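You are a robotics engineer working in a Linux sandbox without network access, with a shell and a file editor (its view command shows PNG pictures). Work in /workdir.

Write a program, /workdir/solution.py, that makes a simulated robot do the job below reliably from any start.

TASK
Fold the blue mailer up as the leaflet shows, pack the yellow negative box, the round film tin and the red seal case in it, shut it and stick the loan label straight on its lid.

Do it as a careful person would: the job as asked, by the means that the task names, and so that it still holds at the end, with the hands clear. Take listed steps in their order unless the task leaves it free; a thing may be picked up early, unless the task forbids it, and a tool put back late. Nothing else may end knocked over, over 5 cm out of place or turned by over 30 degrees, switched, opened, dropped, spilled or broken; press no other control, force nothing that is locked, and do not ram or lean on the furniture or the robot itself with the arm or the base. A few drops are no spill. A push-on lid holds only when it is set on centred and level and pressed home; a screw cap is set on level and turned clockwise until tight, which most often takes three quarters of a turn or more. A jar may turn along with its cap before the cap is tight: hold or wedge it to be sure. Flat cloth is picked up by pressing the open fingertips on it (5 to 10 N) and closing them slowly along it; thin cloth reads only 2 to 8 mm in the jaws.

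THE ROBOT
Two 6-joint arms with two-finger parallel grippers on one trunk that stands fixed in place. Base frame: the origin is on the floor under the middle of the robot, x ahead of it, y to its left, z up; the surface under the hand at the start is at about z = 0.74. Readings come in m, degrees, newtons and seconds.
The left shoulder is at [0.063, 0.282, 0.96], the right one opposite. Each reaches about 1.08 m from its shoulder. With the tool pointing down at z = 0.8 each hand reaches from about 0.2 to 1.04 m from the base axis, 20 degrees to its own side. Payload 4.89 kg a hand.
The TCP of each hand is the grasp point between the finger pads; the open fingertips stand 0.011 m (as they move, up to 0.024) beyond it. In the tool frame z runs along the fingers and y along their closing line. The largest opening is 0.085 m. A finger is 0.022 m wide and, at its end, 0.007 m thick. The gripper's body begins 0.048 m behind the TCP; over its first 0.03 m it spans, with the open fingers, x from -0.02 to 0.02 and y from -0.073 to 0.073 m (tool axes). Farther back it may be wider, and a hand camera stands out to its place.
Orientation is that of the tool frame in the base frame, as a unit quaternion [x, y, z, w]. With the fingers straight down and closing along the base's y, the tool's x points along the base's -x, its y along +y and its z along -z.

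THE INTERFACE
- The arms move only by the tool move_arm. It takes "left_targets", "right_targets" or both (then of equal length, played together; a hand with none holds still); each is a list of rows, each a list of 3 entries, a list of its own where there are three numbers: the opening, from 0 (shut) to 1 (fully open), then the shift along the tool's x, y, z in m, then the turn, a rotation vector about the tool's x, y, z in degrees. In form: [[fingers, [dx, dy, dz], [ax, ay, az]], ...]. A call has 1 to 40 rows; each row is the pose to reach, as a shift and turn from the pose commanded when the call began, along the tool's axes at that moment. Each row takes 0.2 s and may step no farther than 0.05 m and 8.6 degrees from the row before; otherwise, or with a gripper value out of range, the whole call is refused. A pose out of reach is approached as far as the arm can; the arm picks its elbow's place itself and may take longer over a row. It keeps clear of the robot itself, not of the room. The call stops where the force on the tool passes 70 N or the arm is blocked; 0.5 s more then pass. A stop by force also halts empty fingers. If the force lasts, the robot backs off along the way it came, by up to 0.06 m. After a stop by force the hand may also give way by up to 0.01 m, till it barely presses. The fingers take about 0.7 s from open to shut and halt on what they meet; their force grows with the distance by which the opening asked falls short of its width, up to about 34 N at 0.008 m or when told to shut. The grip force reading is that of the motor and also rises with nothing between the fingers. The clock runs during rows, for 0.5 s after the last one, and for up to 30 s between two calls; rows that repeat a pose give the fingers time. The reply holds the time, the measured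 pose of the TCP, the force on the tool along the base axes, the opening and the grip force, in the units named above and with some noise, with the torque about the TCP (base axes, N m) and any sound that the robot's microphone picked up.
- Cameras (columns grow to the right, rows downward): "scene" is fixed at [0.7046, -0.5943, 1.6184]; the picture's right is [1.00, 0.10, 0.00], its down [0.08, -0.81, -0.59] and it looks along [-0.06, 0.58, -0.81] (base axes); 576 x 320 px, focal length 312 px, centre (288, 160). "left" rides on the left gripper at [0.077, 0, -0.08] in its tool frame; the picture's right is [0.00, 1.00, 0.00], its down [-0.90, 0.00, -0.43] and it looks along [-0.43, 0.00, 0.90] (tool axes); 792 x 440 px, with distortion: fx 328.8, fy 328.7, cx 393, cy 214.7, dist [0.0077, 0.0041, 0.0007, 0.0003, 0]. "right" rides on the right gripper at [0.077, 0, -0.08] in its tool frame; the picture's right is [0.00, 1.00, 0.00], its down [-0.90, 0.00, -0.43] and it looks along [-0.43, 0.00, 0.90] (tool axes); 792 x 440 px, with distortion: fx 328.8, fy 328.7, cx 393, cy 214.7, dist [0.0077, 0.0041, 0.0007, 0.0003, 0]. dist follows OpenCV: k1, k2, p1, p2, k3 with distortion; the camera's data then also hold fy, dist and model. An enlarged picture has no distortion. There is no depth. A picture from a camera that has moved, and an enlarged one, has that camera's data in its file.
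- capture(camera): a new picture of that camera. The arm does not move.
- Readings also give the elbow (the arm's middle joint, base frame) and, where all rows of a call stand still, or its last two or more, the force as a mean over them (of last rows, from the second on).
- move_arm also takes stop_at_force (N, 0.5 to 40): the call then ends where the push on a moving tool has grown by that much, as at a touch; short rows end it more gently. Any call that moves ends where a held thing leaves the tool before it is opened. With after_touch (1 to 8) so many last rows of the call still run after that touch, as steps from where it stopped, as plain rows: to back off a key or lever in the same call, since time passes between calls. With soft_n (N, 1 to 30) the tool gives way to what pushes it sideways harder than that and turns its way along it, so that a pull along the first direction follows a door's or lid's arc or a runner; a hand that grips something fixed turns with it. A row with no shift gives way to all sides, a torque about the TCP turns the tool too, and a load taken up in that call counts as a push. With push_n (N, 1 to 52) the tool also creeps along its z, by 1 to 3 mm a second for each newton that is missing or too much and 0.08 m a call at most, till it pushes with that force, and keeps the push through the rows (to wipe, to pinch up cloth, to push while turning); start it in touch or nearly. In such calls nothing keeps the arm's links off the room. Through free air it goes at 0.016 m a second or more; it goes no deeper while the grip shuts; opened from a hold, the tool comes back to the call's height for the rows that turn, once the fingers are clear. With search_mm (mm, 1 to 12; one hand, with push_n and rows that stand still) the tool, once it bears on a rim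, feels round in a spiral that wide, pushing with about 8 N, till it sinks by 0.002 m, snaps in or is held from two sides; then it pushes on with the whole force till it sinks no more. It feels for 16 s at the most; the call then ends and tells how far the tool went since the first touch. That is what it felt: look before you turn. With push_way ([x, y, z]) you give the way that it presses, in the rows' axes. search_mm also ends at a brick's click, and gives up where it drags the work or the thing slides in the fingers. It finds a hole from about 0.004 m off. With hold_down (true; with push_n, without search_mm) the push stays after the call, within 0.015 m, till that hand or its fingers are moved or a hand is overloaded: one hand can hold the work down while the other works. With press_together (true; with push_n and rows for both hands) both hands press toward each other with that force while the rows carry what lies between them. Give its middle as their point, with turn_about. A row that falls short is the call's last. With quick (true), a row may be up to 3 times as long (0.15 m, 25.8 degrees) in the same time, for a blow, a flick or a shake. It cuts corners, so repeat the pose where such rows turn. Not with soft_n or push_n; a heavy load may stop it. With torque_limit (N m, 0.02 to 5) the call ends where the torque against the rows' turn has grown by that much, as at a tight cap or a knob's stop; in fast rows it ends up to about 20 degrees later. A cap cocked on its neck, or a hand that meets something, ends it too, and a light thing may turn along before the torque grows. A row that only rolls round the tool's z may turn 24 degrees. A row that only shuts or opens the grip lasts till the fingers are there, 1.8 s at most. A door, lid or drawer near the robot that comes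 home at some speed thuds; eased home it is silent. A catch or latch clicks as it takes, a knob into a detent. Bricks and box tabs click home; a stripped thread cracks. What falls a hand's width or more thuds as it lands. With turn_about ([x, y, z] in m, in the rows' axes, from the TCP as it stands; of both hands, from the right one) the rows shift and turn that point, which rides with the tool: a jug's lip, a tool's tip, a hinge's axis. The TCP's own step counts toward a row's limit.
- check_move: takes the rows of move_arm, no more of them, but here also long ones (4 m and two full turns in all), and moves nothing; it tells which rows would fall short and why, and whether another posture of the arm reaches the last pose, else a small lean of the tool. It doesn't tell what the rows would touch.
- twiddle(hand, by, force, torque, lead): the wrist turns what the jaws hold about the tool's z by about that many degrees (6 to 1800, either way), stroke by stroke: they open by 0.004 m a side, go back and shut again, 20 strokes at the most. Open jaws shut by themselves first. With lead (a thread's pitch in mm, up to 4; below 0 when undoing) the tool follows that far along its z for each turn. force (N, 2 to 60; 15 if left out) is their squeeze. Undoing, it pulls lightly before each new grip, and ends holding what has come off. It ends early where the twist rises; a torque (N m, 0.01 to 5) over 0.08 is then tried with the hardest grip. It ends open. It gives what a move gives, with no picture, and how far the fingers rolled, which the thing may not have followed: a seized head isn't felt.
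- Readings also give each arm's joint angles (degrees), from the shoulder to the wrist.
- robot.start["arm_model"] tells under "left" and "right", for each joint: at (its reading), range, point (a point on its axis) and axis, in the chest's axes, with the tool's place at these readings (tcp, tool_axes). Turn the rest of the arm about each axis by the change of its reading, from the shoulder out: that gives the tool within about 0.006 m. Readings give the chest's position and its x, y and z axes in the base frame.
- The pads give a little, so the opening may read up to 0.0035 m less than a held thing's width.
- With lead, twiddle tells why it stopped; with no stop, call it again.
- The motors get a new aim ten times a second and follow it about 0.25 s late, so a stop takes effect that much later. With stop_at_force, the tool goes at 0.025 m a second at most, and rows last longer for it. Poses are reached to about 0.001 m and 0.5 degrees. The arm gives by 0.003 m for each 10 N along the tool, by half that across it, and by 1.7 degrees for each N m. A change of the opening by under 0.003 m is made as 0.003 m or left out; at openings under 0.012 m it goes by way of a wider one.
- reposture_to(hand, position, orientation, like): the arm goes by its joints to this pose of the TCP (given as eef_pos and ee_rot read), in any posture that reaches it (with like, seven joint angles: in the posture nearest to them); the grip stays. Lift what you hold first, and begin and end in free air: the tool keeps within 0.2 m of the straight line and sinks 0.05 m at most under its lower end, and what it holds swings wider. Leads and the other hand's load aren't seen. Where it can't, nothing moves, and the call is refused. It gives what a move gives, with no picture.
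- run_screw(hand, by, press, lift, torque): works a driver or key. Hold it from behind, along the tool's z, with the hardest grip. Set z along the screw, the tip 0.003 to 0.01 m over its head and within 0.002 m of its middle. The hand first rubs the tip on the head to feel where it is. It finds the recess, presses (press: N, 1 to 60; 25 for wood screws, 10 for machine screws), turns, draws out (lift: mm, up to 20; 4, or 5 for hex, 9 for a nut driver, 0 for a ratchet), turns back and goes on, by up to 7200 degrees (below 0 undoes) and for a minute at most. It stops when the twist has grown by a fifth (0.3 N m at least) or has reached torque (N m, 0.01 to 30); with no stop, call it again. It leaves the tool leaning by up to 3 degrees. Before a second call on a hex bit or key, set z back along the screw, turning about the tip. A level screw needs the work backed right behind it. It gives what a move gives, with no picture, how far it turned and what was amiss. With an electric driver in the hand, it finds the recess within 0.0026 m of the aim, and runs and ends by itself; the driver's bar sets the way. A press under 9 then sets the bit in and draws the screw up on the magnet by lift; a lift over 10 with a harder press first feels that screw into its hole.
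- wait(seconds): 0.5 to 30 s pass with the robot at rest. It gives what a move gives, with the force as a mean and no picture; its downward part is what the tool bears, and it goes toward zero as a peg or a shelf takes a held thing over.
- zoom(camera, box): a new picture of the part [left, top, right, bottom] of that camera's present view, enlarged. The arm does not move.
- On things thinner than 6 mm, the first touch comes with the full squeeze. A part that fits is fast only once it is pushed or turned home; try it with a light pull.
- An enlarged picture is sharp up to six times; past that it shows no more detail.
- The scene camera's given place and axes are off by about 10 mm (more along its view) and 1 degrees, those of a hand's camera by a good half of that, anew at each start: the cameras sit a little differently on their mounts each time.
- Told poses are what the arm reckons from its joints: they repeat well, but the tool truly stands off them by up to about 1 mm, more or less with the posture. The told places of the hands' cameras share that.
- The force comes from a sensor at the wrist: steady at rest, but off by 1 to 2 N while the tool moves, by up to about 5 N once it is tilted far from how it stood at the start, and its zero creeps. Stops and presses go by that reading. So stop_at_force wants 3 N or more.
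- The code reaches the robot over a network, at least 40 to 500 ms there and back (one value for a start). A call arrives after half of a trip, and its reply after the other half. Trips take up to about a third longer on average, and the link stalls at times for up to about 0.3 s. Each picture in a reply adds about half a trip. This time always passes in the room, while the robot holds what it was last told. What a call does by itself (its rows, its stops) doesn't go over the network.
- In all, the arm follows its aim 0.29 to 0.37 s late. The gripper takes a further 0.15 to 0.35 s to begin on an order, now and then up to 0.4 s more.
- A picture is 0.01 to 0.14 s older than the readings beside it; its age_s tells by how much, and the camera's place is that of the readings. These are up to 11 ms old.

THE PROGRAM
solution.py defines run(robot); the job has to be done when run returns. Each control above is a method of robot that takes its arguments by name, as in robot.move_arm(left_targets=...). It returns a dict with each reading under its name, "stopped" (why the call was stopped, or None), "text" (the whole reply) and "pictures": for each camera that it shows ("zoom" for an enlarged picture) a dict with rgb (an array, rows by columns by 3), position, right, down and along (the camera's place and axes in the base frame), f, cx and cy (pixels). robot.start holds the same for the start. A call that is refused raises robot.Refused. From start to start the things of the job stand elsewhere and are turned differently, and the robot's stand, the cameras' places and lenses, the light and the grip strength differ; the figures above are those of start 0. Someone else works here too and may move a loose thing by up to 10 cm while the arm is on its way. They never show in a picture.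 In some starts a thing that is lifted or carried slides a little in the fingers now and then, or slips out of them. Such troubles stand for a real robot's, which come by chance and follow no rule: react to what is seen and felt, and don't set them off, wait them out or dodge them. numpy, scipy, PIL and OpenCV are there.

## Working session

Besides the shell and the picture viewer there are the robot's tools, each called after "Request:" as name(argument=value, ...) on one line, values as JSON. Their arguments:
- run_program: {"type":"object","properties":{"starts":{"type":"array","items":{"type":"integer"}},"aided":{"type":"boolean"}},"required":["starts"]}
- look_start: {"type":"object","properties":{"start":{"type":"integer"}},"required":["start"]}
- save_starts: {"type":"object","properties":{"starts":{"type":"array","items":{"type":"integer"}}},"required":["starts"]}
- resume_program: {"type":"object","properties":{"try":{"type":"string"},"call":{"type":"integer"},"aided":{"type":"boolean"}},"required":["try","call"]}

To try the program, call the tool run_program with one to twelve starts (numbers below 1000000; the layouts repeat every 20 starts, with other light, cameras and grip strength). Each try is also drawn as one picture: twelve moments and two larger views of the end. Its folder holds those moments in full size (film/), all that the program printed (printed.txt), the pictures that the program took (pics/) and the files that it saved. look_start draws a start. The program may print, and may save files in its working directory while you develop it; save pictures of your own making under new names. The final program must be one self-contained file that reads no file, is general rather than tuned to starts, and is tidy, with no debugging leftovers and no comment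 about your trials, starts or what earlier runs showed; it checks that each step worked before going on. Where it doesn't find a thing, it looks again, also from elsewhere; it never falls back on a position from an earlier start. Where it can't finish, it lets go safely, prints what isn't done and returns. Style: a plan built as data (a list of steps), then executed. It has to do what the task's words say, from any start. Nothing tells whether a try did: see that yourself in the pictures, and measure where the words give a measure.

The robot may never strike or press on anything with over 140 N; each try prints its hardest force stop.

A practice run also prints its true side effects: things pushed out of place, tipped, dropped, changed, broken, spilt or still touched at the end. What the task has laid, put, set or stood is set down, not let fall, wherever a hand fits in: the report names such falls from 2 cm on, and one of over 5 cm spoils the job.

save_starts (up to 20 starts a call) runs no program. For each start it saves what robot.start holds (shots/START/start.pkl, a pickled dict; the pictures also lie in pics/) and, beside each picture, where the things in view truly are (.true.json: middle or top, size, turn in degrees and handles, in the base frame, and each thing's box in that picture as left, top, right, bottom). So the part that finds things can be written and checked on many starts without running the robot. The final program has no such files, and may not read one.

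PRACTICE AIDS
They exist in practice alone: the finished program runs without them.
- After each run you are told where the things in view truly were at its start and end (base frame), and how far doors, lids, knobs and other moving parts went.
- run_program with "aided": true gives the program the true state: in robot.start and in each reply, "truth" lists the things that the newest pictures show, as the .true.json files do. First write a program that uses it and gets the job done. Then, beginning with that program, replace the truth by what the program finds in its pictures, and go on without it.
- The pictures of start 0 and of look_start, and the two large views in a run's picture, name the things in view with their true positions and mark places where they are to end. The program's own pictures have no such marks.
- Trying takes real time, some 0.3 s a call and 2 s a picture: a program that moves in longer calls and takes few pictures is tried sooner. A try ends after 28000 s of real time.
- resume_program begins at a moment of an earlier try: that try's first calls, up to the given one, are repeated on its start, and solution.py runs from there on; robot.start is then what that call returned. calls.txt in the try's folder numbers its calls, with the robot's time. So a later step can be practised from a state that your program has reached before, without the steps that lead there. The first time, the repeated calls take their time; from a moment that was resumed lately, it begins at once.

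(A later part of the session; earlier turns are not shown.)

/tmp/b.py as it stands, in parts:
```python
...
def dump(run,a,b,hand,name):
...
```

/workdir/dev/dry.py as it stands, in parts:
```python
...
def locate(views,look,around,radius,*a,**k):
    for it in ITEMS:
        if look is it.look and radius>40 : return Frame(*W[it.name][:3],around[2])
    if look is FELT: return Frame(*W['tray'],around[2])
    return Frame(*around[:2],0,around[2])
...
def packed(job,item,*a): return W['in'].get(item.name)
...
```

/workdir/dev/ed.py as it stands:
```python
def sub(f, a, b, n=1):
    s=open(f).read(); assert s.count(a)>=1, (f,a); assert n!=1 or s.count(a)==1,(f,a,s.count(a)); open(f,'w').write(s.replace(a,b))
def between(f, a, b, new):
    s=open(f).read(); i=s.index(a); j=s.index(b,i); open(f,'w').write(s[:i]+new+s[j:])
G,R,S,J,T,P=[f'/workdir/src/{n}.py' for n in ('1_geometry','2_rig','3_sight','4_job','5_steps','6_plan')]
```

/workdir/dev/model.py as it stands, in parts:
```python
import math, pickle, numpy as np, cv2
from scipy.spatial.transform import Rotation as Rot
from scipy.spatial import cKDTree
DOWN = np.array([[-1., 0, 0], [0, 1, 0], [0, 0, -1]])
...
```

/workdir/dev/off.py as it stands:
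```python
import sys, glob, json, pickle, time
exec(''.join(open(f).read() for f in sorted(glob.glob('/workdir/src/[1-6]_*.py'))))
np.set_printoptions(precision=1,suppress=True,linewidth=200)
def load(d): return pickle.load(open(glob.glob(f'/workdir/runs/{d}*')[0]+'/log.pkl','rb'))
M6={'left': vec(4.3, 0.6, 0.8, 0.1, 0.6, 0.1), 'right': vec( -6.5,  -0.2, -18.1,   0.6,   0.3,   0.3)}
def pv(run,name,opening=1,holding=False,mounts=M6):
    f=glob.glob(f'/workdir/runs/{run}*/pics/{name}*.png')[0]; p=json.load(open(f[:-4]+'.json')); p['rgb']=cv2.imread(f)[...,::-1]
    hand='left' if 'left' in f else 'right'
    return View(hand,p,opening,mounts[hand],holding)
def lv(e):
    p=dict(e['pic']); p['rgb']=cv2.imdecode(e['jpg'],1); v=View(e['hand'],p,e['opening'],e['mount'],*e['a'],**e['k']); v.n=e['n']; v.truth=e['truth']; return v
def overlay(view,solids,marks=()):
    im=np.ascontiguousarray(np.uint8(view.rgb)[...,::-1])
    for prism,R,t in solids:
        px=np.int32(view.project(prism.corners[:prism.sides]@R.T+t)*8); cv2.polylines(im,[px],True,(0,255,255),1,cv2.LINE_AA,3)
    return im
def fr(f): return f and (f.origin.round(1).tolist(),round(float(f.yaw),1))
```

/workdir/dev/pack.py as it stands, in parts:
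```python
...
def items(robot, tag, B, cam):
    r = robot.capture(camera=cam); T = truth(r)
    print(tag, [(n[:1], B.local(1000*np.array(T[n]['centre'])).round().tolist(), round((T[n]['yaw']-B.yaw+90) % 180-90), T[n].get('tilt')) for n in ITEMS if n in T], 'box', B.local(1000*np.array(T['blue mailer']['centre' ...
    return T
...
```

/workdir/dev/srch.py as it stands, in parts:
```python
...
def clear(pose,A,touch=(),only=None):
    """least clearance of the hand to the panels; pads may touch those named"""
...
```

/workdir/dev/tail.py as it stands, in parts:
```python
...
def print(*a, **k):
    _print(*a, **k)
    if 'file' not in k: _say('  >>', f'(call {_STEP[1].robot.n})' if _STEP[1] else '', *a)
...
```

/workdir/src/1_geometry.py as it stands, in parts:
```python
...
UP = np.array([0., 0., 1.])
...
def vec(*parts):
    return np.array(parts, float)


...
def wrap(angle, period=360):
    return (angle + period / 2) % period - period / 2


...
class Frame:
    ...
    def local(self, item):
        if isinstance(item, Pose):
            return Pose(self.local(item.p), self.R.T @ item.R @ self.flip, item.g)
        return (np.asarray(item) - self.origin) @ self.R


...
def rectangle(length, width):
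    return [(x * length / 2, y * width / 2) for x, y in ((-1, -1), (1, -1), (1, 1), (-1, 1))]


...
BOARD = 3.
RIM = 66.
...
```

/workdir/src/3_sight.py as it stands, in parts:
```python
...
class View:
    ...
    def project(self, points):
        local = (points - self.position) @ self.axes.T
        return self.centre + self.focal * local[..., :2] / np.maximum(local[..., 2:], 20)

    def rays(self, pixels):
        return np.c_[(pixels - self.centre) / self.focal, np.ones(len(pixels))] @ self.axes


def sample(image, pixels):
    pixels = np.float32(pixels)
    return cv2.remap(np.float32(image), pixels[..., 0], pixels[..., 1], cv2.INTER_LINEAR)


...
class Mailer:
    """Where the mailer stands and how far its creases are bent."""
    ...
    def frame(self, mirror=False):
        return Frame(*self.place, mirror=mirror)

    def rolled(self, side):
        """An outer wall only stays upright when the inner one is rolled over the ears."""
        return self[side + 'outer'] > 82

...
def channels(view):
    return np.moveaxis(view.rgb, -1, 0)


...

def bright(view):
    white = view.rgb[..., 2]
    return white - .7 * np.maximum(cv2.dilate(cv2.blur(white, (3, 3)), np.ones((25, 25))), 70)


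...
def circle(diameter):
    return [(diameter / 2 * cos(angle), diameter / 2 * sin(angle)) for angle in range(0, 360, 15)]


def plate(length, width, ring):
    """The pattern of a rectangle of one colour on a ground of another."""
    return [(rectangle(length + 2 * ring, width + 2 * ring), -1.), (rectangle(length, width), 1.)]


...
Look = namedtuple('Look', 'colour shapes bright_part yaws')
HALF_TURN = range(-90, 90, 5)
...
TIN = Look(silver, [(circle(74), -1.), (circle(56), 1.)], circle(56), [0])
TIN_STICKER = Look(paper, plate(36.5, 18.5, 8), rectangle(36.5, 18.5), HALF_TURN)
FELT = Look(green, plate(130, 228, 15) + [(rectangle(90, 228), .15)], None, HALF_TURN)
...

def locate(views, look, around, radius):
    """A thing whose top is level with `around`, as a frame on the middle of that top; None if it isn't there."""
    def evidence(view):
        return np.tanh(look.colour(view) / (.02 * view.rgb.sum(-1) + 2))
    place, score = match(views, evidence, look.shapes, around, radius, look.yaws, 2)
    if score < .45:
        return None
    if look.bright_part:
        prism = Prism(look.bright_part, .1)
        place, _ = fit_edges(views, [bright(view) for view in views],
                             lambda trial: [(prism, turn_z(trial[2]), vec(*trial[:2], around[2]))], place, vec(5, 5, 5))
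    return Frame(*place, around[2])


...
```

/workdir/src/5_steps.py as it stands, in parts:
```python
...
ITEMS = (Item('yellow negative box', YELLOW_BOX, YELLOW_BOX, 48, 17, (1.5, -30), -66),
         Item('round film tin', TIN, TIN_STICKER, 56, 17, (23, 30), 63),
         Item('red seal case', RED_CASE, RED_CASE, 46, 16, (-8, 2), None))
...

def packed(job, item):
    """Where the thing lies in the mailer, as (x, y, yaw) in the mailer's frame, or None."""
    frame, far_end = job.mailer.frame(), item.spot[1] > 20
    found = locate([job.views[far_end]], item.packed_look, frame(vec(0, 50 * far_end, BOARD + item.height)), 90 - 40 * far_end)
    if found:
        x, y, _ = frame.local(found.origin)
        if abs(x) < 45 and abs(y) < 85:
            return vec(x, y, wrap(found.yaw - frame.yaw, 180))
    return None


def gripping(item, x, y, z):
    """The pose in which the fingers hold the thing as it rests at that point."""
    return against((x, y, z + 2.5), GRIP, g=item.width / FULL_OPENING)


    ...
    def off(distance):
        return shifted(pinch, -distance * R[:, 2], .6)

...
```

View /workdir/view/a.png

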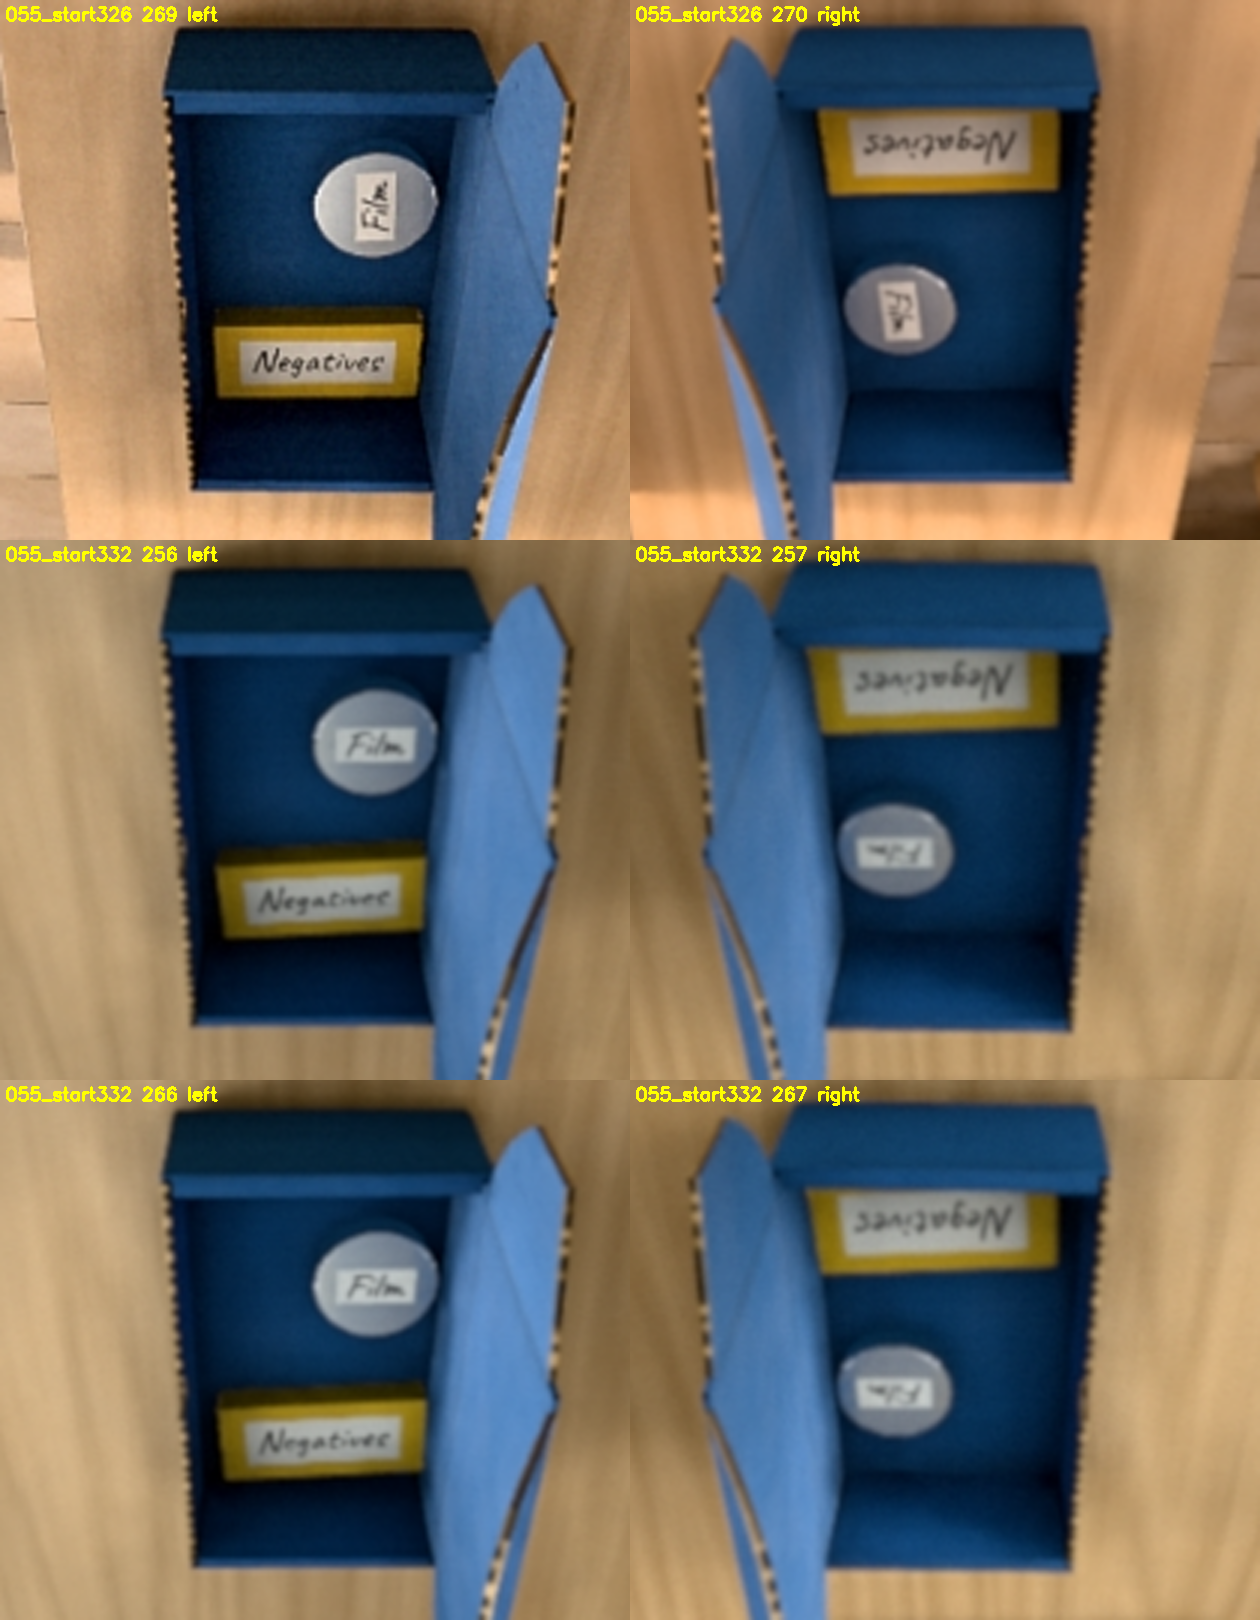

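```bash
cd /workdir; grep -h -B1 -A3 "left the tool" runs/05[34]*/log.txt | cut -c1-260; python3 dev/show.py 053_start315 265 300 2>&1 | cut -c1-200 | head -30; echo; python3 dev/show.py 054_start339 228 275 | cut -c1-200 | head -40
```

```text
[12] call 249 t=618 pack the red seal case
    call 260 stopped in row 16 (left hand): the held thing left the tool; the commanded pose is now the measured one [] {'left': [0, -1, 0]} [36.9]
  >> (call 260) Hitch in "pack the red seal case": stopped in row 16 (left hand): the held thing left the tool; the commanded pose is now the measured one
  track [263, 264] fit 0.94 1.1s x=667 y=-100 yaw=-1 Ltop=90(80!) Linner=90(99!) Rtop=90(85!)
  track [276] fit 0.85 0.7s x=667 y=-100 yaw=-1 Ltop=90(80!) Linner=90(99!) Rtop=90(85!) Rinner=90(95!)
  >> (call 282) Hitch in "pack the red seal case": the red seal case has slipped, or the mailer has been moved
--
  track [266, 267] fit 0.92 1.0s x=642 y=144 yaw=1 Ltop=90(86!) Rtop=90(82!) Rinner=90(97!)
    call 278 stopped in row 6 (left hand): the held thing left the tool; the commanded pose is now the measured one [] {'left': [1, 0, 0]} [46.8]
  >> (call 278) Hitch in "pack the round film tin": stopped in row 6 (left hand): the held thing left the tool; the commanded pose is now the measured one
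  track [281, 282] fit 0.92 1.0s x=642 y=144 yaw=1 Ltop=90(86!) Rtop=90(82!) Rinner=90(97!)
  track [295] fit 0.89 0.7s x=642 y=144(142!) yaw=2 Ltop=90(86!)
  track [304, 305] fit 0.95 0.9s x=645 y=145 yaw=-1 Ltop=90(86!) Rtop=90(82!) Rinner=90(97!)
265 t=648.7 | l aim [-53.8 386.2 337.4] g85 off [-0.6 -0.1  1. ] F [-0.5  0.2  0.6] w 85.2   
267 t=651.0 | l aim [-26.3 236.3 238.3] g85 off [-1.2  0.3 -0.4] F [-0.4  0.8  1.1] w 85.2   
269 t=653.5 | l aim [-27.3 235.1 102.4] g62 off [ 0.9 -0.  -0.3] F [ 0.6 -1.   0.6] w 62.4   
271 t=655.1 | l aim [-27.3 235.1  44.4] g62 off [-0.1  0.2 -0.2] F [ 0.5 -1.3  0.6] w 62.4   
272 t=657.0 | l aim [-27.3 235.1  14.4] g62 off [0.1 0.5 0.2] F [ 0.1 -1.   0.6] w 62.4   
273 t=659.4 | l aim [-25.8 234.6  10.2] g37 off [0.1 0.5 0.5] F [ 0.5 -1.1  0.6] w 45.9   
274 t=661.5 | l aim [-25.8 234.6  98.2] g37 off [-0.2  0.6  0. ] F [ 0.3 -1.2 -0.5] w 45.9   
275 t=664.9 | l aim [-7.6  2.  96.2] g37 off [-0.8 -0.6 -0.4] F [ 0.4 -1.1  0. ] w 45.9   
278 t=670.1 | l aim [-25.5 234.7  98.3] g37 off [0.4 0.6 0.1] F [ 0.2 -0.8 -0.1] w 45.9   
279 t=671.1 | l aim [-25.5 234.7  83.3] g37 off [0.4 0.6 0.4] F [ 0.5 -1.1  0.1] w 45.9   
280 t=675.9 | l aim [-25.5 234.7   0.3] g37 off [ 1.   0.3 10.2] F [ 0.3 -1.1  1.7] w 45.9  stopped in row 21 (left h 
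281 t=677.7 | l aim [-25.4 235.3  13.4] g53 off [ 0.   0.  -0.5] F [ 0.2 -1.   0.6] w 52.8   
282 t=679.8 | l aim [-25.4 235.3 101.4] g53 off [-0.6 -0.   0.5] F [ 0.2 -1.  -0.1] w 52.8   
283 t=682.6 | l aim [-34.2 238.1 256.4] g53 off [-0.  -0.5 -0.5] F [ 0.4 -0.9 -0.1] w 52.8   
284 t=685.5 | l aim [-20.  175.9 335.2] g85 off [ 0.1 -0.4 -0.6] F [-0.3 -0.3  0.2] w 84.9 | r aim [ -20.  -175.9  335.2] g85 off [-0.4 -0.9 -0. ] F [-0.9 -0.5  0.6] w 85.2   
287 t=689.3 | l aim [-53.8 386.3 337.4] g85 off [-0.5 -0.5  0.8] F [-0.4  0.4  0.8] w 84.9   
289 t=691.6 | l aim [-25.9 236.6 238.3] g85 off [-0.2 -0.  -0.5] F [-0.4  0.8  0.5] w 84.9   
291 t=694.1 | l aim [-26.5 235.8 102.4] g62 off [-0.7  0.3  0.4] F [ 0.1 -0.8  0.6] w 62.1   
293 t=695.7 | l aim [-26.5 235.8  44.4] g62 off [0.1 0.1 0. ] F [ 0.1 -1.   0.5] w 62.1   
294 t=697.5 | l aim [-26.5 235.8  14.4] g62 off [-0.   0.1 -0.1] F [ 0.2 -0.8  0.8] w 62.1   
295 t=699.6 | l aim [-25.  235.2  10.2] g37 off [-0.   0.2  0. ] F [ 0.3 -0.9  1. ] w 45.9   
296 t=701.6 | l aim [-25.  235.2  98.2] g37 off [0.1 0.  0. ] F [ 0.1 -1.1 -0.5] w 45.9   
297 t=705.1 | l aim [-7.6  2.  96.2] g37 off [0.4 0.3 0.3] F [ 0.1 -0.8  0.5] w 45.9   
300 t=707.4 | l aim [ 1.2  3.1 96.6] g37 off [ 0.1 -0.4  0.1] F [-0.3 -1.   0.1] w 45.9   

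229 t=601.1 | l aim [  2.5 -30.4  94.7] g39 off [-0.4  0.4  0. ] F [ 0.8  0.6 -0.1] w 47.2   
230 t=602.3 | l aim [  2.1 -30.   79.7] g39 off [ 0.   0.  -0.3] F [ 1.  -0.   0.1] w 47.2   
231 t=607.0 | l aim [  2.1 -30.   -3.3] g39 off [-0.6  0.6 11.2] F [0.8 0.3 1.1] w 47.2  stopped in row 20 (left h 
232 t=609.0 | l aim [  0.6 -29.4  11.1] g55 off [0.8 0.1 0.5] F [0.9 0.4 0.4] w 54.8   
233 t=611.1 | l aim [  0.6 -29.4  99.1] g55 off [ 1.1 -0.1 -0.1] F [0.5 0.1 0. ] w 54.8   
234 t=613.7 | l aim [-17.5 249.2 155.9] g39 off [ 0.8 -0.4  0.9] F [ 0.9 -0.1  0.3] w 38.8   
235 t=617.3 | l aim [-20.  175.9 335.2] g85 off [-0.4  0.4  0.7] F [ 0.5  0.6 -0.3] w 85.2 | r aim [ -20.  -175.9  335.2] g85 off [ 0.6 -0.5 -0.2] F [-1.1  0.5  0.5] w 85.2   
238 t=623.8 | l aim [  2.3  12.9 103.8] g0 off [ 0.1 -0.1 -1.7] F [0.9 0.7 0.5] w 0.0   
239 t=625.4 | l aim [ 2.3 12.9 33.8] g0 off [-1.   0.9  0.5] F [0.8 0.1 0.9] w 0.0   
240 t=627.2 | l aim [ 2.3 12.9 10.8] g0 off [-0.7  0.2  0.9] F [0.8 0.2 0.7] w 0.0   
241 t=630.0 | l aim [  2.3 -27.   10.8] g0 off [-0.9  0.3  1.2] F [0.5 0.2 0.6] w 0.0   
242 t=633.8 | l aim [-20. 200. 160.] g0 off [0.5 1.  0.4] F [ 0.6 -0.   0.1] w 0.0   
243 t=637.1 | l aim [-20.  175.9 335.2] g85 off [ 0.4 -0.4 -0. ] F [ 0.3  0.7 -0.3] w 85.2 | r aim [ -20.  -175.9  335.2] g85 off [0.3 0.3 0.8] F [-0.5  0.4  0. ] w 85.2   
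246 t=643.7 | l aim [  4.8 -21.5 103.8] g0 off [-0.2  0.1 -0.4] F [0.6 1.  0.4] w 0.0   
247 t=645.2 | l aim [  4.8 -21.5  33.8] g0 off [-0.1  0.5 -0.6] F [0.9 0.3 1.1] w 0.0   
248 t=647.0 | l aim [  4.8 -21.5  10.8] g0 off [ 0.3  0.5 -0. ] F [0.6 0.3 0.8] w 0.0   
249 t=648.6 | l aim [  4.8 -27.   10.8] g0 off [0.4 0.6 0.1] F [0.9 0.3 0.5] w 0.0   
250 t=652.4 | l aim [-20. 200. 160.] g0 off [ 0.2  0.2 -0.8] F [ 0.8 -0.2  0. ] w 0.0   
251 t=656.0 | l aim [-20.  175.9 335.2] g85 off [0.3 0.  0.3] F [ 0.4  0.7 -0.6] w 85.2 | r aim [ -20.  -175.9  335.2] g85 off [ 0.2  0.1 -0.5] F [-0.4  0.3  0.5] w 85.2   
254 t=659.9 | l aim [ 26.6 357.9 338.4] g85 off [-0.2  0.5 -0.2] F [-0.5 -0.3  0.2] w 85.2   
256 t=661.9 | l aim [ 35.6 345.1 239.3] g85 off [-0.3 -1.2 -0.4] F [-0.8  0.2  0.6] w 85.2   
258 t=665.0 | l aim [ 33.6 345.1 103.3] g72 off [ 0.5  0.  -0.1] F [0.6 0.3 0.7] w 72.4   
260 t=667.0 | l aim [ 33.6 345.1  43.3] g72 off [ 0.2 -0.4 -0.2] F [0.5 0.5 0.8] w 72.4   
261 t=670.5 | l aim [ 33.6 345.1  -2.7] g72 off [ 0.1 -0.4 11.7] F [ 1.1 -0.2  1.9] w 72.4  stopped in row 14 (left h 
262 t=671.6 | l aim [ 33.6 345.1  15.6] g72 off [ 0.4 -0.3 -0.2] F [0.8 0.4 0.4] w 72.4   
263 t=673.8 | l aim [ 35.8 345.2   9.8] g47 off [ 0.4 -0.3 -0.2] F [0.9 0.2 0.6] w 47.2   
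264 t=678.0 | l aim [ 27.6 344.4 255.2] g47 off [-0.7  0.5 -0.3] F [0.8 0.4 0. ] w 47.2   
265 t=681.6 | l aim [-20.  175.9 335.2] g85 off [-1.2  0.1 -0.1] F [ 0.5  1.  -0.6] w 85.2 | r aim [ -20.  -175.9  335.2] g85 off [ 0.6  0.4 -0.3] F [-0.7  0.3  0.1] w 85.2   
268 t=685.5 | l aim [ 26.5 358.  338.4] g85 off [-0.2  0.7 -0.6] F [-0.8 -0.5  0. ] w 85.2   
270 t=687.4 | l aim [ 37.1 422.2 239.3] g85 off [ 0.4 -0.   0.3] F [-0.2 -0.3  0.5] w 85.2   
272 t=690.6 | l aim [ 36.1 422.4 103.3] g72 off [0.3 0.  0.2] F [0.6 0.2 0.8] w 72.4   
274 t=692.6 | l aim [ 36.1 422.4  43.3] g72 off [ 0.1  0.  -0. ] F [ 0.6 -0.1  0.9] w 72.4   
275 t=696.1 | l aim [ 36.1 422.4  -2.7] g72 off [ 0.2  0.1 11.7] F [0.9 0.6 1.4] w 72.4  stopped in row 14 (left h 
```

```bash
cd /workdir; python3 dev/show.py 055_start326 270 292 | cut -c1-200; cat > /tmp/v.py <<'EOF'
exec(open('/workdir/dev/off.py').read())
L=load('055_start326')
for e in L:
    if e['kind']=='view' and 270<e['n']<295: print(e['n'],e['hand'],{k:np.round(v).tolist() for k,v in e['state']['frames'].items()})
EOF
python3 /tmp/v.py; cat dev/t_things.py
```

```text
271 t=700.4 | l aim [ 45.8 358.  338.4] g85 off [ 0.4 -0.2  1. ] F [-0.3 -0.8 -0.2] w 85.0   
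273 t=702.2 | l aim [ 48.9 391.9 338.4] g85 off [-0.1 -0.1 -0.2] F [-0.2 -0.7 -0.8] w 85.0   
275 t=704.3 | l aim [167.8 357.8 338.4] g85 off [-0.1 -0.6  0.4] F [-0.5 -0.5 -0.5] w 85.0   
277 t=707.0 | l aim [-91.  396.6 338.4] g85 off [-0.1 -0.6 -0.5] F [ 0.1 -0.7 -0.2] w 85.0   
279 t=709.7 | l aim [ 54.  541.8 338.4] g85 off [ 0.2  0.4 -0.8] F [-0.2 -0.7 -0.4] w 85.0   
281 t=713.2 | l aim [ 40.4 142.  338.4] g85 off [-1.1 -0.9  0.1] F [-0.2  0.  -0.2] w 85.0   
283 t=715.4 | l aim [ 26.1  31.4 239.3] g85 off [0.1 0.3 0.7] F [ 0.   0.  -0.4] w 85.0   
285 t=718.9 | l aim [ 24.8  33.  103.3] g72 off [ 3.8 -0.   9.1] F [ 4.8 -0.1 16.7] w 82.8   
287 t=721.0 | l aim [ 29.1  34.5 116.4] g85 off [-3.   0.7 -3.1] F [-1.4  1.  13. ] w 86.0   
288 t=724.1 | l aim [ 25.7  43.7 265. ] g85 off [ 3.5  0.  -9.2] F [-0.9  0.6  0.8] w 85.3   
289 t=726.7 | l aim [-20.  175.9 335.2] g85 off [ 6.7  0.6 -7.6] F [-0.7  0.2  0.3] w 85.3 | r aim [ -20.  -175.9  335.2] g85 off [-1.2 -0.5  0.1] F [0.2 0.2 0.1] w 85.3   
292 t=734.1 | l aim [-20.  175.9 335.2] g85 off [ 0.2  0.  -0.4] F [-1.1  0.2  0.5] w 85.3 | r aim [ -20.  -175.9  335.2] g85 off [ 0.2  0.3 -0.3] F [ 0.2 -0.2  0.4] w 85.3   
272 left {'tray': [638.0, 296.0, -90.0, 745.0], 'feeder': [680.0, -427.0, -2.0, 815.0]}
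274 left {'tray': [638.0, 296.0, -90.0, 745.0], 'feeder': [680.0, -427.0, -2.0, 815.0]}
276 left {'tray': [638.0, 296.0, -90.0, 745.0], 'feeder': [680.0, -427.0, -2.0, 815.0]}
278 left {'tray': [638.0, 296.0, -90.0, 745.0], 'feeder': [680.0, -427.0, -2.0, 815.0]}
280 left {'tray': [638.0, 296.0, -90.0, 745.0], 'feeder': [680.0, -427.0, -2.0, 815.0]}
282 left {'tray': [638.0, 296.0, -90.0, 745.0], 'feeder': [680.0, -427.0, -2.0, 815.0]}
284 left {'tray': [638.0, 296.0, -90.0, 745.0], 'feeder': [680.0, -427.0, -2.0, 815.0]}
286 left {'tray': [638.0, 296.0, -90.0, 745.0], 'feeder': [680.0, -427.0, -2.0, 815.0], 'thing': [619.0, -21.0, -2.0, 762.0]}
290 left {'tray': [638.0, 296.0, -90.0, 745.0], 'feeder': [680.0, -427.0, -2.0, 815.0], 'thing': [619.0, -21.0, -2.0, 762.0]}
291 right {'tray': [638.0, 296.0, -90.0, 745.0], 'feeder': [680.0, -427.0, -2.0, 815.0], 'thing': [619.0, -21.0, -2.0, 762.0]}
293 left {'tray': [638.0, 296.0, -90.0, 745.0], 'feeder': [680.0, -427.0, -2.0, 815.0], 'thing': [619.0, -21.0, -2.0, 762.0]}
294 right {'tray': [638.0, 296.0, -90.0, 745.0], 'feeder': [680.0, -427.0, -2.0, 815.0], 'thing': [619.0, -21.0, -2.0, 762.0]}
exec(open('/workdir/dev/off.py').read())
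import os
def samples():
    out=[]
    for d in sorted(glob.glob('/workdir/shots/*')):
        for cam in HANDS:
            p=json.load(open(f'{d}/pics/000_{cam}.json')); p['rgb']=cv2.imread(f'{d}/pics/000_{cam}.png')[...,::-1]
            out.append((os.path.basename(d)+cam[0],p,cam,1,np.zeros(6),False,json.load(open(f'{d}/pics/000_{cam}.true.json'))['things']))
    for f in sorted(glob.glob('/workdir/runs/04[3-9]*/log.pkl')+glob.glob('/workdir/runs/0[5-9]*/log.pkl')):
        last={}
        for e in pickle.load(open(f,'rb')):
            if e['kind']=='view' and e['truth']:
                key=(e['hand'],tuple(np.round(np.array(e['pic']['position'])*30)),tuple(t['centre'][0] for t in e['truth'] if t['name'] in NAMES))
                if key in last: continue
                last[key]=1
                p=dict(e['pic']); p['rgb']=cv2.imdecode(e['jpg'],1); out.append((f.split('/')[-2].replace('start','')+':%d'%e['n'],p,e['hand'],e['opening'],e['mount'],bool(e['k'].get('holding')),e['truth']))
    return out
NAMES={'yellow negative box':(YELLOW_BOX,52),'red seal case':(RED_CASE,40),'round film tin':(TIN,28),'loan label':(LABEL,70),'pine loan tray':(FELT,130)}
def cases(name):
    for tag,p,cam,op,mount,hold,truth in SAMPLES:
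        t=[t for t in truth if t['name']==name]
        if not t or t[0]['tilt']>5: continue
        t=t[0]; top=vec(t['centre'][0]*1000,t['centre'][1]*1000,1000*t['foot_top_z'][1] if 'tray' not in name else 745)
        if name=='loan label' and t['foot_top_z'][1]-t['foot_top_z'][0]>.004: continue
        v=View(cam,p,op,mount,hold); r=NAMES[name][1]*.8
        if sample(v.clear,v.project(top+vec((r,0,0),(-r,0,0),(0,r,0),(0,-r,0)))[None]).min()<.9 or np.linalg.norm(v.position-top)>560: continue
        yield tag,v,top,t
SAMPLES=samples()
```

```bash
cd /workdir; cat > dev/t_packed.py <<'EOF'
exec(open('/workdir/dev/off.py').read())
import os
def pairs():
    out=[]
    for f in sorted(glob.glob('/workdir/runs/04[3-9]*/log.pkl')+glob.glob('/workdir/runs/0[5-9]*/log.pkl')):
        L=pickle.load(open(f,'rb')); V={e['n']:e for e in L if e['kind']=='view'}; k=0
        for e in L:
            if e['kind']=='step': k=e['k']
            if e['kind']=='track' and len(e['ns'])==2 and 7<=k<=12 and e['fit']>.6:
                m=Mailer(*e['got'])
                if m.rolled('L') and m.rolled('R') and m['lid']<12 and V[e['ns'][0]]['truth']:
                    out.append((f.split('/')[-2].replace('start','')+':%d'%e['ns'][0],m,[V[n] for n in e['ns']]))
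    return out
if not os.path.exists('/tmp/pairs.pkl') or 'new' in sys.argv:
    pickle.dump([(a,(m.place,m.bends),v) for a,m,v in pairs()],open('/tmp/pairs.pkl','wb'))
PAIRS=[(a,Mailer(*m),v) for a,m,v in pickle.load(open('/tmp/pairs.pkl','rb'))]
def true(m,es,name):
    for e in es:
        for t in e['truth']:
            if t['name']==name:
                p=m.frame().local(1000*vec(*t['centre']))
                if abs(p[0])<60 and abs(p[1])<105: return np.r_[p,wrap(t['yaw']-m['yaw'],180)]
EOF
cat > /tmp/v.py <<'EOF'
exec(open('/workdir/dev/t_packed.py').read())
print(len(PAIRS)); ims=[]
for tag,m,es in PAIRS:
    t=true(m,es,'round film tin')
    if t is None or true(m,es,'red seal case') is not None: continue
    for e in es:
        v=lv(e); c=v.project(m.frame()(t[:3])).astype(int)
        im=cv2.resize(np.uint8(v.rgb)[c[1]-32:c[1]+32,c[0]-32:c[0]+32,::-1],(128,128),interpolation=cv2.INTER_CUBIC); cv2.putText(im,tag,(1,10),0,.35,(0,255,255),1); ims.append(im)
ims+=[ims[0]*0]*(-len(ims)%10)
cv2.imwrite('/workdir/view/a.png',np.vstack([np.hstack(ims[k:k+10]) for k in range(0,len(ims),10)]))
EOF
python3 /tmp/v.py
```

```text
100
```

View /workdir/view/a.png

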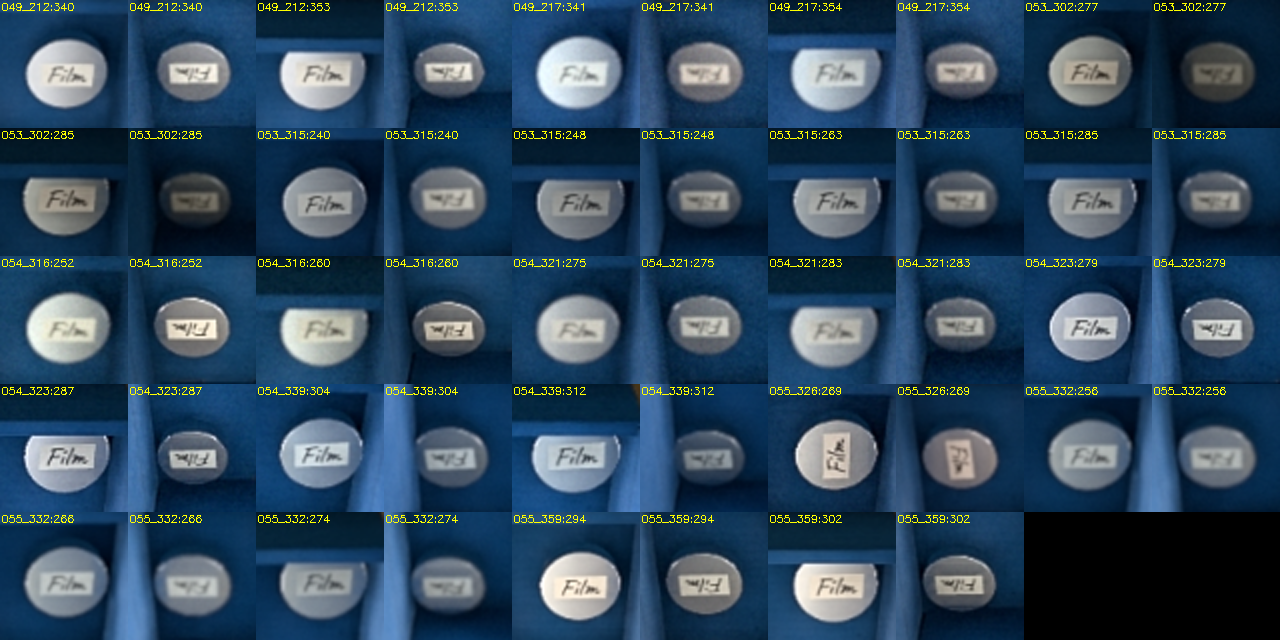

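```bash
cd /workdir; cat > /tmp/v.py <<'EOF'
exec(open('/workdir/dev/t_packed.py').read())
for tag,m,es in PAIRS:
    t=true(m,es,'round film tin')
    if t is None or true(m,es,'red seal case') is not None: continue
    out=tag
    for e in es:
        v=lv(e)
        def ring(r): 
            px=v.project(m.frame()(vec(t[0],t[1],20)+np.c_[circle(2*r),np.zeros(24)])); c=np.array([sample(v.rgb[...,k],px[None])[0] for k in range(3)])
            return np.percentile(c[0]/c[2],[10,50,90]).round(2).tolist(),int(np.median(c[2]))
        out+=f'  {e["hand"][0]} {ring(23)} {ring(35)}'
    print(out)
EOF
python3 /tmp/v.py
```

```text
049_212:340  l ([0.89, 0.97, 0.98], 192) ([0.04, 0.22, 0.27], 93)  r ([0.85, 0.93, 1.0], 129) ([0.11, 0.18, 0.21], 86)
049_212:353  l ([0.24, 0.93, 0.98], 155) ([0.1, 0.21, 0.28], 96)  r ([0.74, 0.86, 0.93], 110) ([0.02, 0.14, 0.23], 77)
049_217:341  l ([0.8, 0.88, 0.91], 215) ([0.13, 0.25, 0.27], 105)  r ([0.84, 0.95, 1.02], 117) ([0.14, 0.21, 0.31], 81)
049_217:354  l ([0.25, 0.83, 0.9], 157) ([0.11, 0.23, 0.29], 103)  r ([0.73, 0.88, 0.96], 104) ([0.0, 0.15, 0.34], 70)
053_302:277  l ([0.93, 1.02, 1.04], 134) ([0.01, 0.08, 0.12], 58)  r ([0.83, 1.01, 1.06], 57) ([0.0, 0.02, 0.06], 40)
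053_302:285  l ([0.13, 0.97, 1.04], 93) ([0.08, 0.11, 0.15], 58)  r ([0.53, 0.82, 0.96], 47) ([0.0, 0.02, 0.07], 32)
053_315:240  l ([0.79, 0.91, 0.93], 136) ([0.0, 0.07, 0.11], 63)  r ([0.74, 0.87, 0.97], 108) ([0.01, 0.09, 0.13], 70)
053_315:248  l ([0.17, 0.86, 0.93], 104) ([0.07, 0.09, 0.15], 66)  r ([0.53, 0.73, 0.87], 84) ([0.0, 0.06, 0.16], 58)
053_315:263  l ([0.16, 0.85, 0.93], 114) ([0.07, 0.11, 0.16], 74)  r ([0.55, 0.75, 0.87], 84) ([0.0, 0.05, 0.18], 59)
053_315:285  l ([0.19, 0.84, 0.93], 112) ([0.07, 0.1, 0.17], 71)  r ([0.51, 0.73, 0.87], 85) ([0.0, 0.05, 0.18], 59)
054_316:252  l ([0.94, 0.99, 1.0], 192) ([0.09, 0.22, 0.26], 86)  r ([0.88, 1.01, 1.06], 119) ([0.09, 0.2, 0.23], 82)
054_316:260  l ([0.21, 0.96, 1.0], 141) ([0.12, 0.18, 0.26], 83)  r ([0.78, 0.92, 1.0], 89) ([0.03, 0.11, 0.21], 60)
054_321:275  l ([0.85, 0.93, 0.97], 161) ([0.03, 0.18, 0.21], 80)  r ([0.75, 0.86, 0.95], 110) ([0.07, 0.14, 0.17], 76)
054_321:283  l ([0.19, 0.86, 0.96], 143) ([0.1, 0.18, 0.24], 87)  r ([0.53, 0.78, 0.88], 94) ([0.04, 0.11, 0.19], 65)
054_323:279  l ([0.75, 0.85, 0.91], 163) ([0.04, 0.13, 0.23], 84)  r ([0.66, 0.82, 0.91], 111) ([0.04, 0.1, 0.21], 82)
054_323:287  l ([0.18, 0.78, 0.91], 147) ([0.07, 0.16, 0.24], 99)  r ([0.53, 0.71, 0.83], 102) ([0.0, 0.07, 0.26], 76)
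054_339:304  l ([0.61, 0.74, 0.83], 162) ([0.04, 0.13, 0.34], 104)  r ([0.46, 0.69, 0.8], 110) ([0.04, 0.09, 0.4], 80)
054_339:312  l ([0.15, 0.68, 0.83], 155) ([0.07, 0.13, 0.31], 112)  r ([0.39, 0.56, 0.73], 87) ([0.0, 0.05, 0.37], 59)
055_326:269  l ([0.94, 1.01, 1.04], 152) ([0.05, 0.16, 0.23], 72)  r ([0.92, 1.02, 1.07], 116) ([0.07, 0.14, 0.24], 68)
055_332:256  l ([0.65, 0.84, 0.93], 138) ([0.03, 0.09, 0.3], 70)  r ([0.68, 0.84, 0.94], 124) ([0.05, 0.08, 0.35], 67)
055_332:266  l ([0.67, 0.83, 0.93], 150) ([0.05, 0.1, 0.29], 75)  r ([0.69, 0.85, 0.94], 135) ([0.03, 0.08, 0.36], 74)
055_332:274  l ([0.19, 0.74, 0.92], 133) ([0.08, 0.12, 0.35], 85)  r ([0.59, 0.75, 0.86], 115) ([0.0, 0.05, 0.41], 63)
055_359:294  l ([0.95, 1.04, 1.07], 192) ([0.05, 0.23, 0.27], 88)  r ([0.87, 0.98, 1.06], 112) ([0.08, 0.16, 0.2], 68)
055_359:302  l ([0.28, 1.01, 1.07], 155) ([0.16, 0.25, 0.32], 91)  r ([0.72, 0.91, 1.0], 96) ([0.01, 0.1, 0.26], 61)
```

```bash
cd /workdir; python3 - <<'EOF'
exec(open('/workdir/dev/ed.py').read())
sub(G, "import math\nimport re\n", "import copy\nimport math\nimport re\n")
sub(S, '''    def rays(self, pixels):''', '''    def through(self, *windows):
        """The same view, clear only where it looks through all of these convex outlines."""
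        view = copy.copy(self)
        for window in windows:
            within = cv2.fillConvexPoly(np.zeros(self.clear.shape, np.uint8), np.int32(self.project(window).round()), 1)
            view.clear = view.clear & (within > 0)
        return view

    def rays(self, pixels):''')
sub(S, '''def bright(view):''', '''def pale(view):
    """In the mailer the tin mirrors the blue, yet it stays far paler."""
    r, g, b = channels(view)
    return np.minimum(r - .45 * b, b - .6 * r)


def bright(view):''')
sub(S, "TIN_STICKER = Look(paper, plate(36.5, 18.5, 8), rectangle(36.5, 18.5), HALF_TURN)", "PACKED_TIN = Look(pale, [(circle(72), -.4), (circle(56), 1.)], None, [0])")
sub(T, "TIN, TIN_STICKER,", "TIN, PACKED_TIN,")
between(T, "def packed(job, item):", "def gripping(", '''def packed(job, item):
    """Where the thing lies in the mailer, as (x, y, yaw) in the mailer's frame, or None."""
    frame, top = job.mailer.frame(), BOARD + item.height
    views = [view.through(*(frame(np.c_[rectangle(118, 202), [z] * 4]) for z in (top, RIM))) for view in job.views]
    for some in (views, views[:1], views[1:]):
        found = locate(some, item.packed_look, frame(top * UP), 90)
        if found:
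            x, y, _ = frame.local(found.origin)
            if abs(x) < 45 and abs(y) < 85:
                return vec(x, y, 0 if item.look is TIN else wrap(found.yaw - frame.yaw, 180))
    return None


''')
EOF
cat > /tmp/v.py <<'EOF'
exec(open('/workdir/dev/t_packed.py').read())
_m=match; SC=[]
def match(*a):
    r=_m(*a); SC.append(round(float(r[1]),2)); return r
class J: pass
stat={}
for tag,m,es in PAIRS:
    j=J(); j.mailer=m; j.views=[lv(e) for e in es]
    for it in ITEMS:
        SC.clear(); t=true(m,es,it.name); t0=time.process_time(); p=packed(j,it); dt=time.process_time()-t0
        s=stat.setdefault((it.name,t is not None),[])
        s.append(max(SC))
        if (t is None)!=(p is None): print(tag,it.name,'WRONG',t,p,SC)
        elif t is not None:
            err=p-t[[0,1,3]]; err[2]=wrap(err[2],180)*(it.look is not TIN)
            if abs(err).max()>2.5 or len(SC)>1: print(tag,it.name,t,err,SC)
for k,v in stat.items(): print(k,len(v),min(v),np.median(v),max(v))
print(dt)
EOF
python3 /tmp/v.py
```

```text
049_212:306 round film tin WRONG None [ -6.9 -74.4   0. ] [0.36, 0.32, 0.63]
049_217:307 round film tin WRONG None [ 12.1 -74.3   0. ] [0.37, 0.36, 0.64]
053_302:255 round film tin WRONG None [ -7.1 -74.3   0. ] [0.32, 0.27, 0.62]
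053_315:218 round film tin WRONG None [ 12.7 -75.9   0. ] [0.34, 0.3, 0.64]
053_315:285 round film tin [23.1 62.8 11.   1.6] [ 0.3 -2.6 -0. ] [0.86]
053_315:307 round film tin [23.  62.8 11.   1.6] [ 0.3 -2.5 -0. ] [0.85]
054_316:229 round film tin WRONG None [ -5.9 -74.    0. ] [0.33, 0.31, 0.62]
054_321:252 round film tin WRONG None [ 13.8 -74.    0. ] [0.34, 0.33, 0.58]
054_321:283 round film tin [27.8 62.9 11.   0.8] [-1.6 -3.  -0. ] [0.88]
054_321:306 round film tin [27.8 62.7 11.   0.8] [-1.6 -2.8 -0. ] [0.89]
054_323:256 round film tin WRONG None [ 16.2 -74.    0. ] [0.35, 0.33, 0.64]
054_339:244 round film tin WRONG None [ -5.7 -73.9   0. ] [0.4, 0.35, 0.65]
054_339:252 round film tin WRONG None [ 18.2 -74.5   0. ] [0.37, 0.34, 0.63]
054_339:266 round film tin WRONG None [ 18.2 -74.5   0. ] [0.37, 0.34, 0.63]
054_339:281 round film tin WRONG None [ 18.3 -72.4   0. ] [0.36, 0.34, 0.61]
055_326:227 round film tin WRONG None [ -8.6 -73.7   0. ] [0.32, 0.31, 0.54]
055_326:244 round film tin WRONG None [ -8.6 -73.7   0. ] [0.29, 0.25, 0.55]
055_329:304 round film tin WRONG None [ 3.9 72.1  0. ] [0.33, 0.57]
055_329:312 round film tin WRONG None [ 6.  72.2  0. ] [0.33, 0.61]
055_329:320 round film tin WRONG None [ 4.  72.1  0. ] [0.34, 0.64]
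055_329:337 red seal case WRONG [-16.7  80.8  43.   -6.3] None [0.36, 0.39, 0.37]
055_329:352 round film tin WRONG None [-16.2  75.6   0. ] [0.25, 0.05, 0.46]
055_329:352 red seal case WRONG [-16.5  81.   43.   -6.4] None [0.36, 0.39, 0.37]
055_329:367 red seal case WRONG [-16.7  81.   43.   -6.3] None [0.36, 0.39, 0.37]
055_329:382 red seal case WRONG [-16.7  81.3  43.   -6.3] None [0.36, 0.39, 0.37]
055_329:397 round film tin WRONG None [-16.1  73.6   0. ] [0.24, 0.05, 0.45]
055_329:397 red seal case WRONG [-16.8  81.2  43.   -6.4] None [0.35, 0.38, 0.36]
055_332:235 round film tin WRONG None [ 17.1 -73.8   0. ] [0.39, 0.36, 0.66]
055_359:273 round film tin WRONG None [ 15.2 -76.2   0. ] [0.32, 0.3, 0.61]
('yellow negative box', False) 22 0.34 0.35 0.35
('round film tin', False) 66 0.04 0.32 0.66
('red seal case', False) 85 0.33 0.34 0.35
('yellow negative box', True) 78 0.61 0.8 0.84
('round film tin', True) 34 0.7 0.9 0.95
('red seal case', True) 15 0.38 0.71 0.76
0.10230053900000513
```

```bash
cd /workdir; python3 - <<'EOF'
exec(open('/workdir/dev/ed.py').read())
sub(S, "def locate(views, look, around, radius):", "def locate(views, look, around, radius, least=.45):")
sub(S, "    if score < .45:\n", "    if score < least:\n")
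between(T, "    for some in (views, views[:1], views[1:]):", "def gripping(", '''    found = locate(views, item.packed_look, frame(top * UP), 90, least=.5)
    return found and vec(*frame.local(found.origin)[:2], 0 if item.look is TIN else wrap(found.yaw - frame.yaw, 180))


''')
EOF
python3 /tmp/v.py; sed -n '/^def packed/,/^def gripping/p' src/5_steps.py
```

```text
053_315:285 round film tin [23.1 62.8 11.   1.6] [ 0.3 -2.6 -0. ] [0.86]
053_315:307 round film tin [23.  62.8 11.   1.6] [ 0.3 -2.5 -0. ] [0.85]
054_321:283 round film tin [27.8 62.9 11.   0.8] [-1.6 -3.  -0. ] [0.88]
054_321:306 round film tin [27.8 62.7 11.   0.8] [-1.6 -2.8 -0. ] [0.89]
055_329:337 red seal case WRONG [-16.7  80.8  43.   -6.3] None [0.36]
055_329:352 red seal case WRONG [-16.5  81.   43.   -6.4] None [0.36]
055_329:367 red seal case WRONG [-16.7  81.   43.   -6.3] None [0.36]
055_329:382 red seal case WRONG [-16.7  81.3  43.   -6.3] None [0.36]
055_329:397 red seal case WRONG [-16.8  81.2  43.   -6.4] None [0.35]
('yellow negative box', False) 22 0.34 0.345 0.35
('round film tin', False) 66 0.04 0.3 0.4
('red seal case', False) 85 0.33 0.33 0.34
('yellow negative box', True) 78 0.61 0.8 0.84
('round film tin', True) 34 0.7 0.9 0.95
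('red seal case', True) 15 0.35 0.71 0.76
0.09246725400000244
def packed(job, item):
    """Where the thing lies in the mailer, as (x, y, yaw) in the mailer's frame, or None."""
    frame, top = job.mailer.frame(), BOARD + item.height
    views = [view.through(*(frame(np.c_[rectangle(118, 202), [z] * 4]) for z in (top, RIM))) for view in job.views]
    found = locate(views, item.packed_look, frame(top * UP), 90, least=.5)
    return found and vec(*frame.local(found.origin)[:2], 0 if item.look is TIN else wrap(found.yaw - frame.yaw, 180))


def gripping(item, x, y, z):
```

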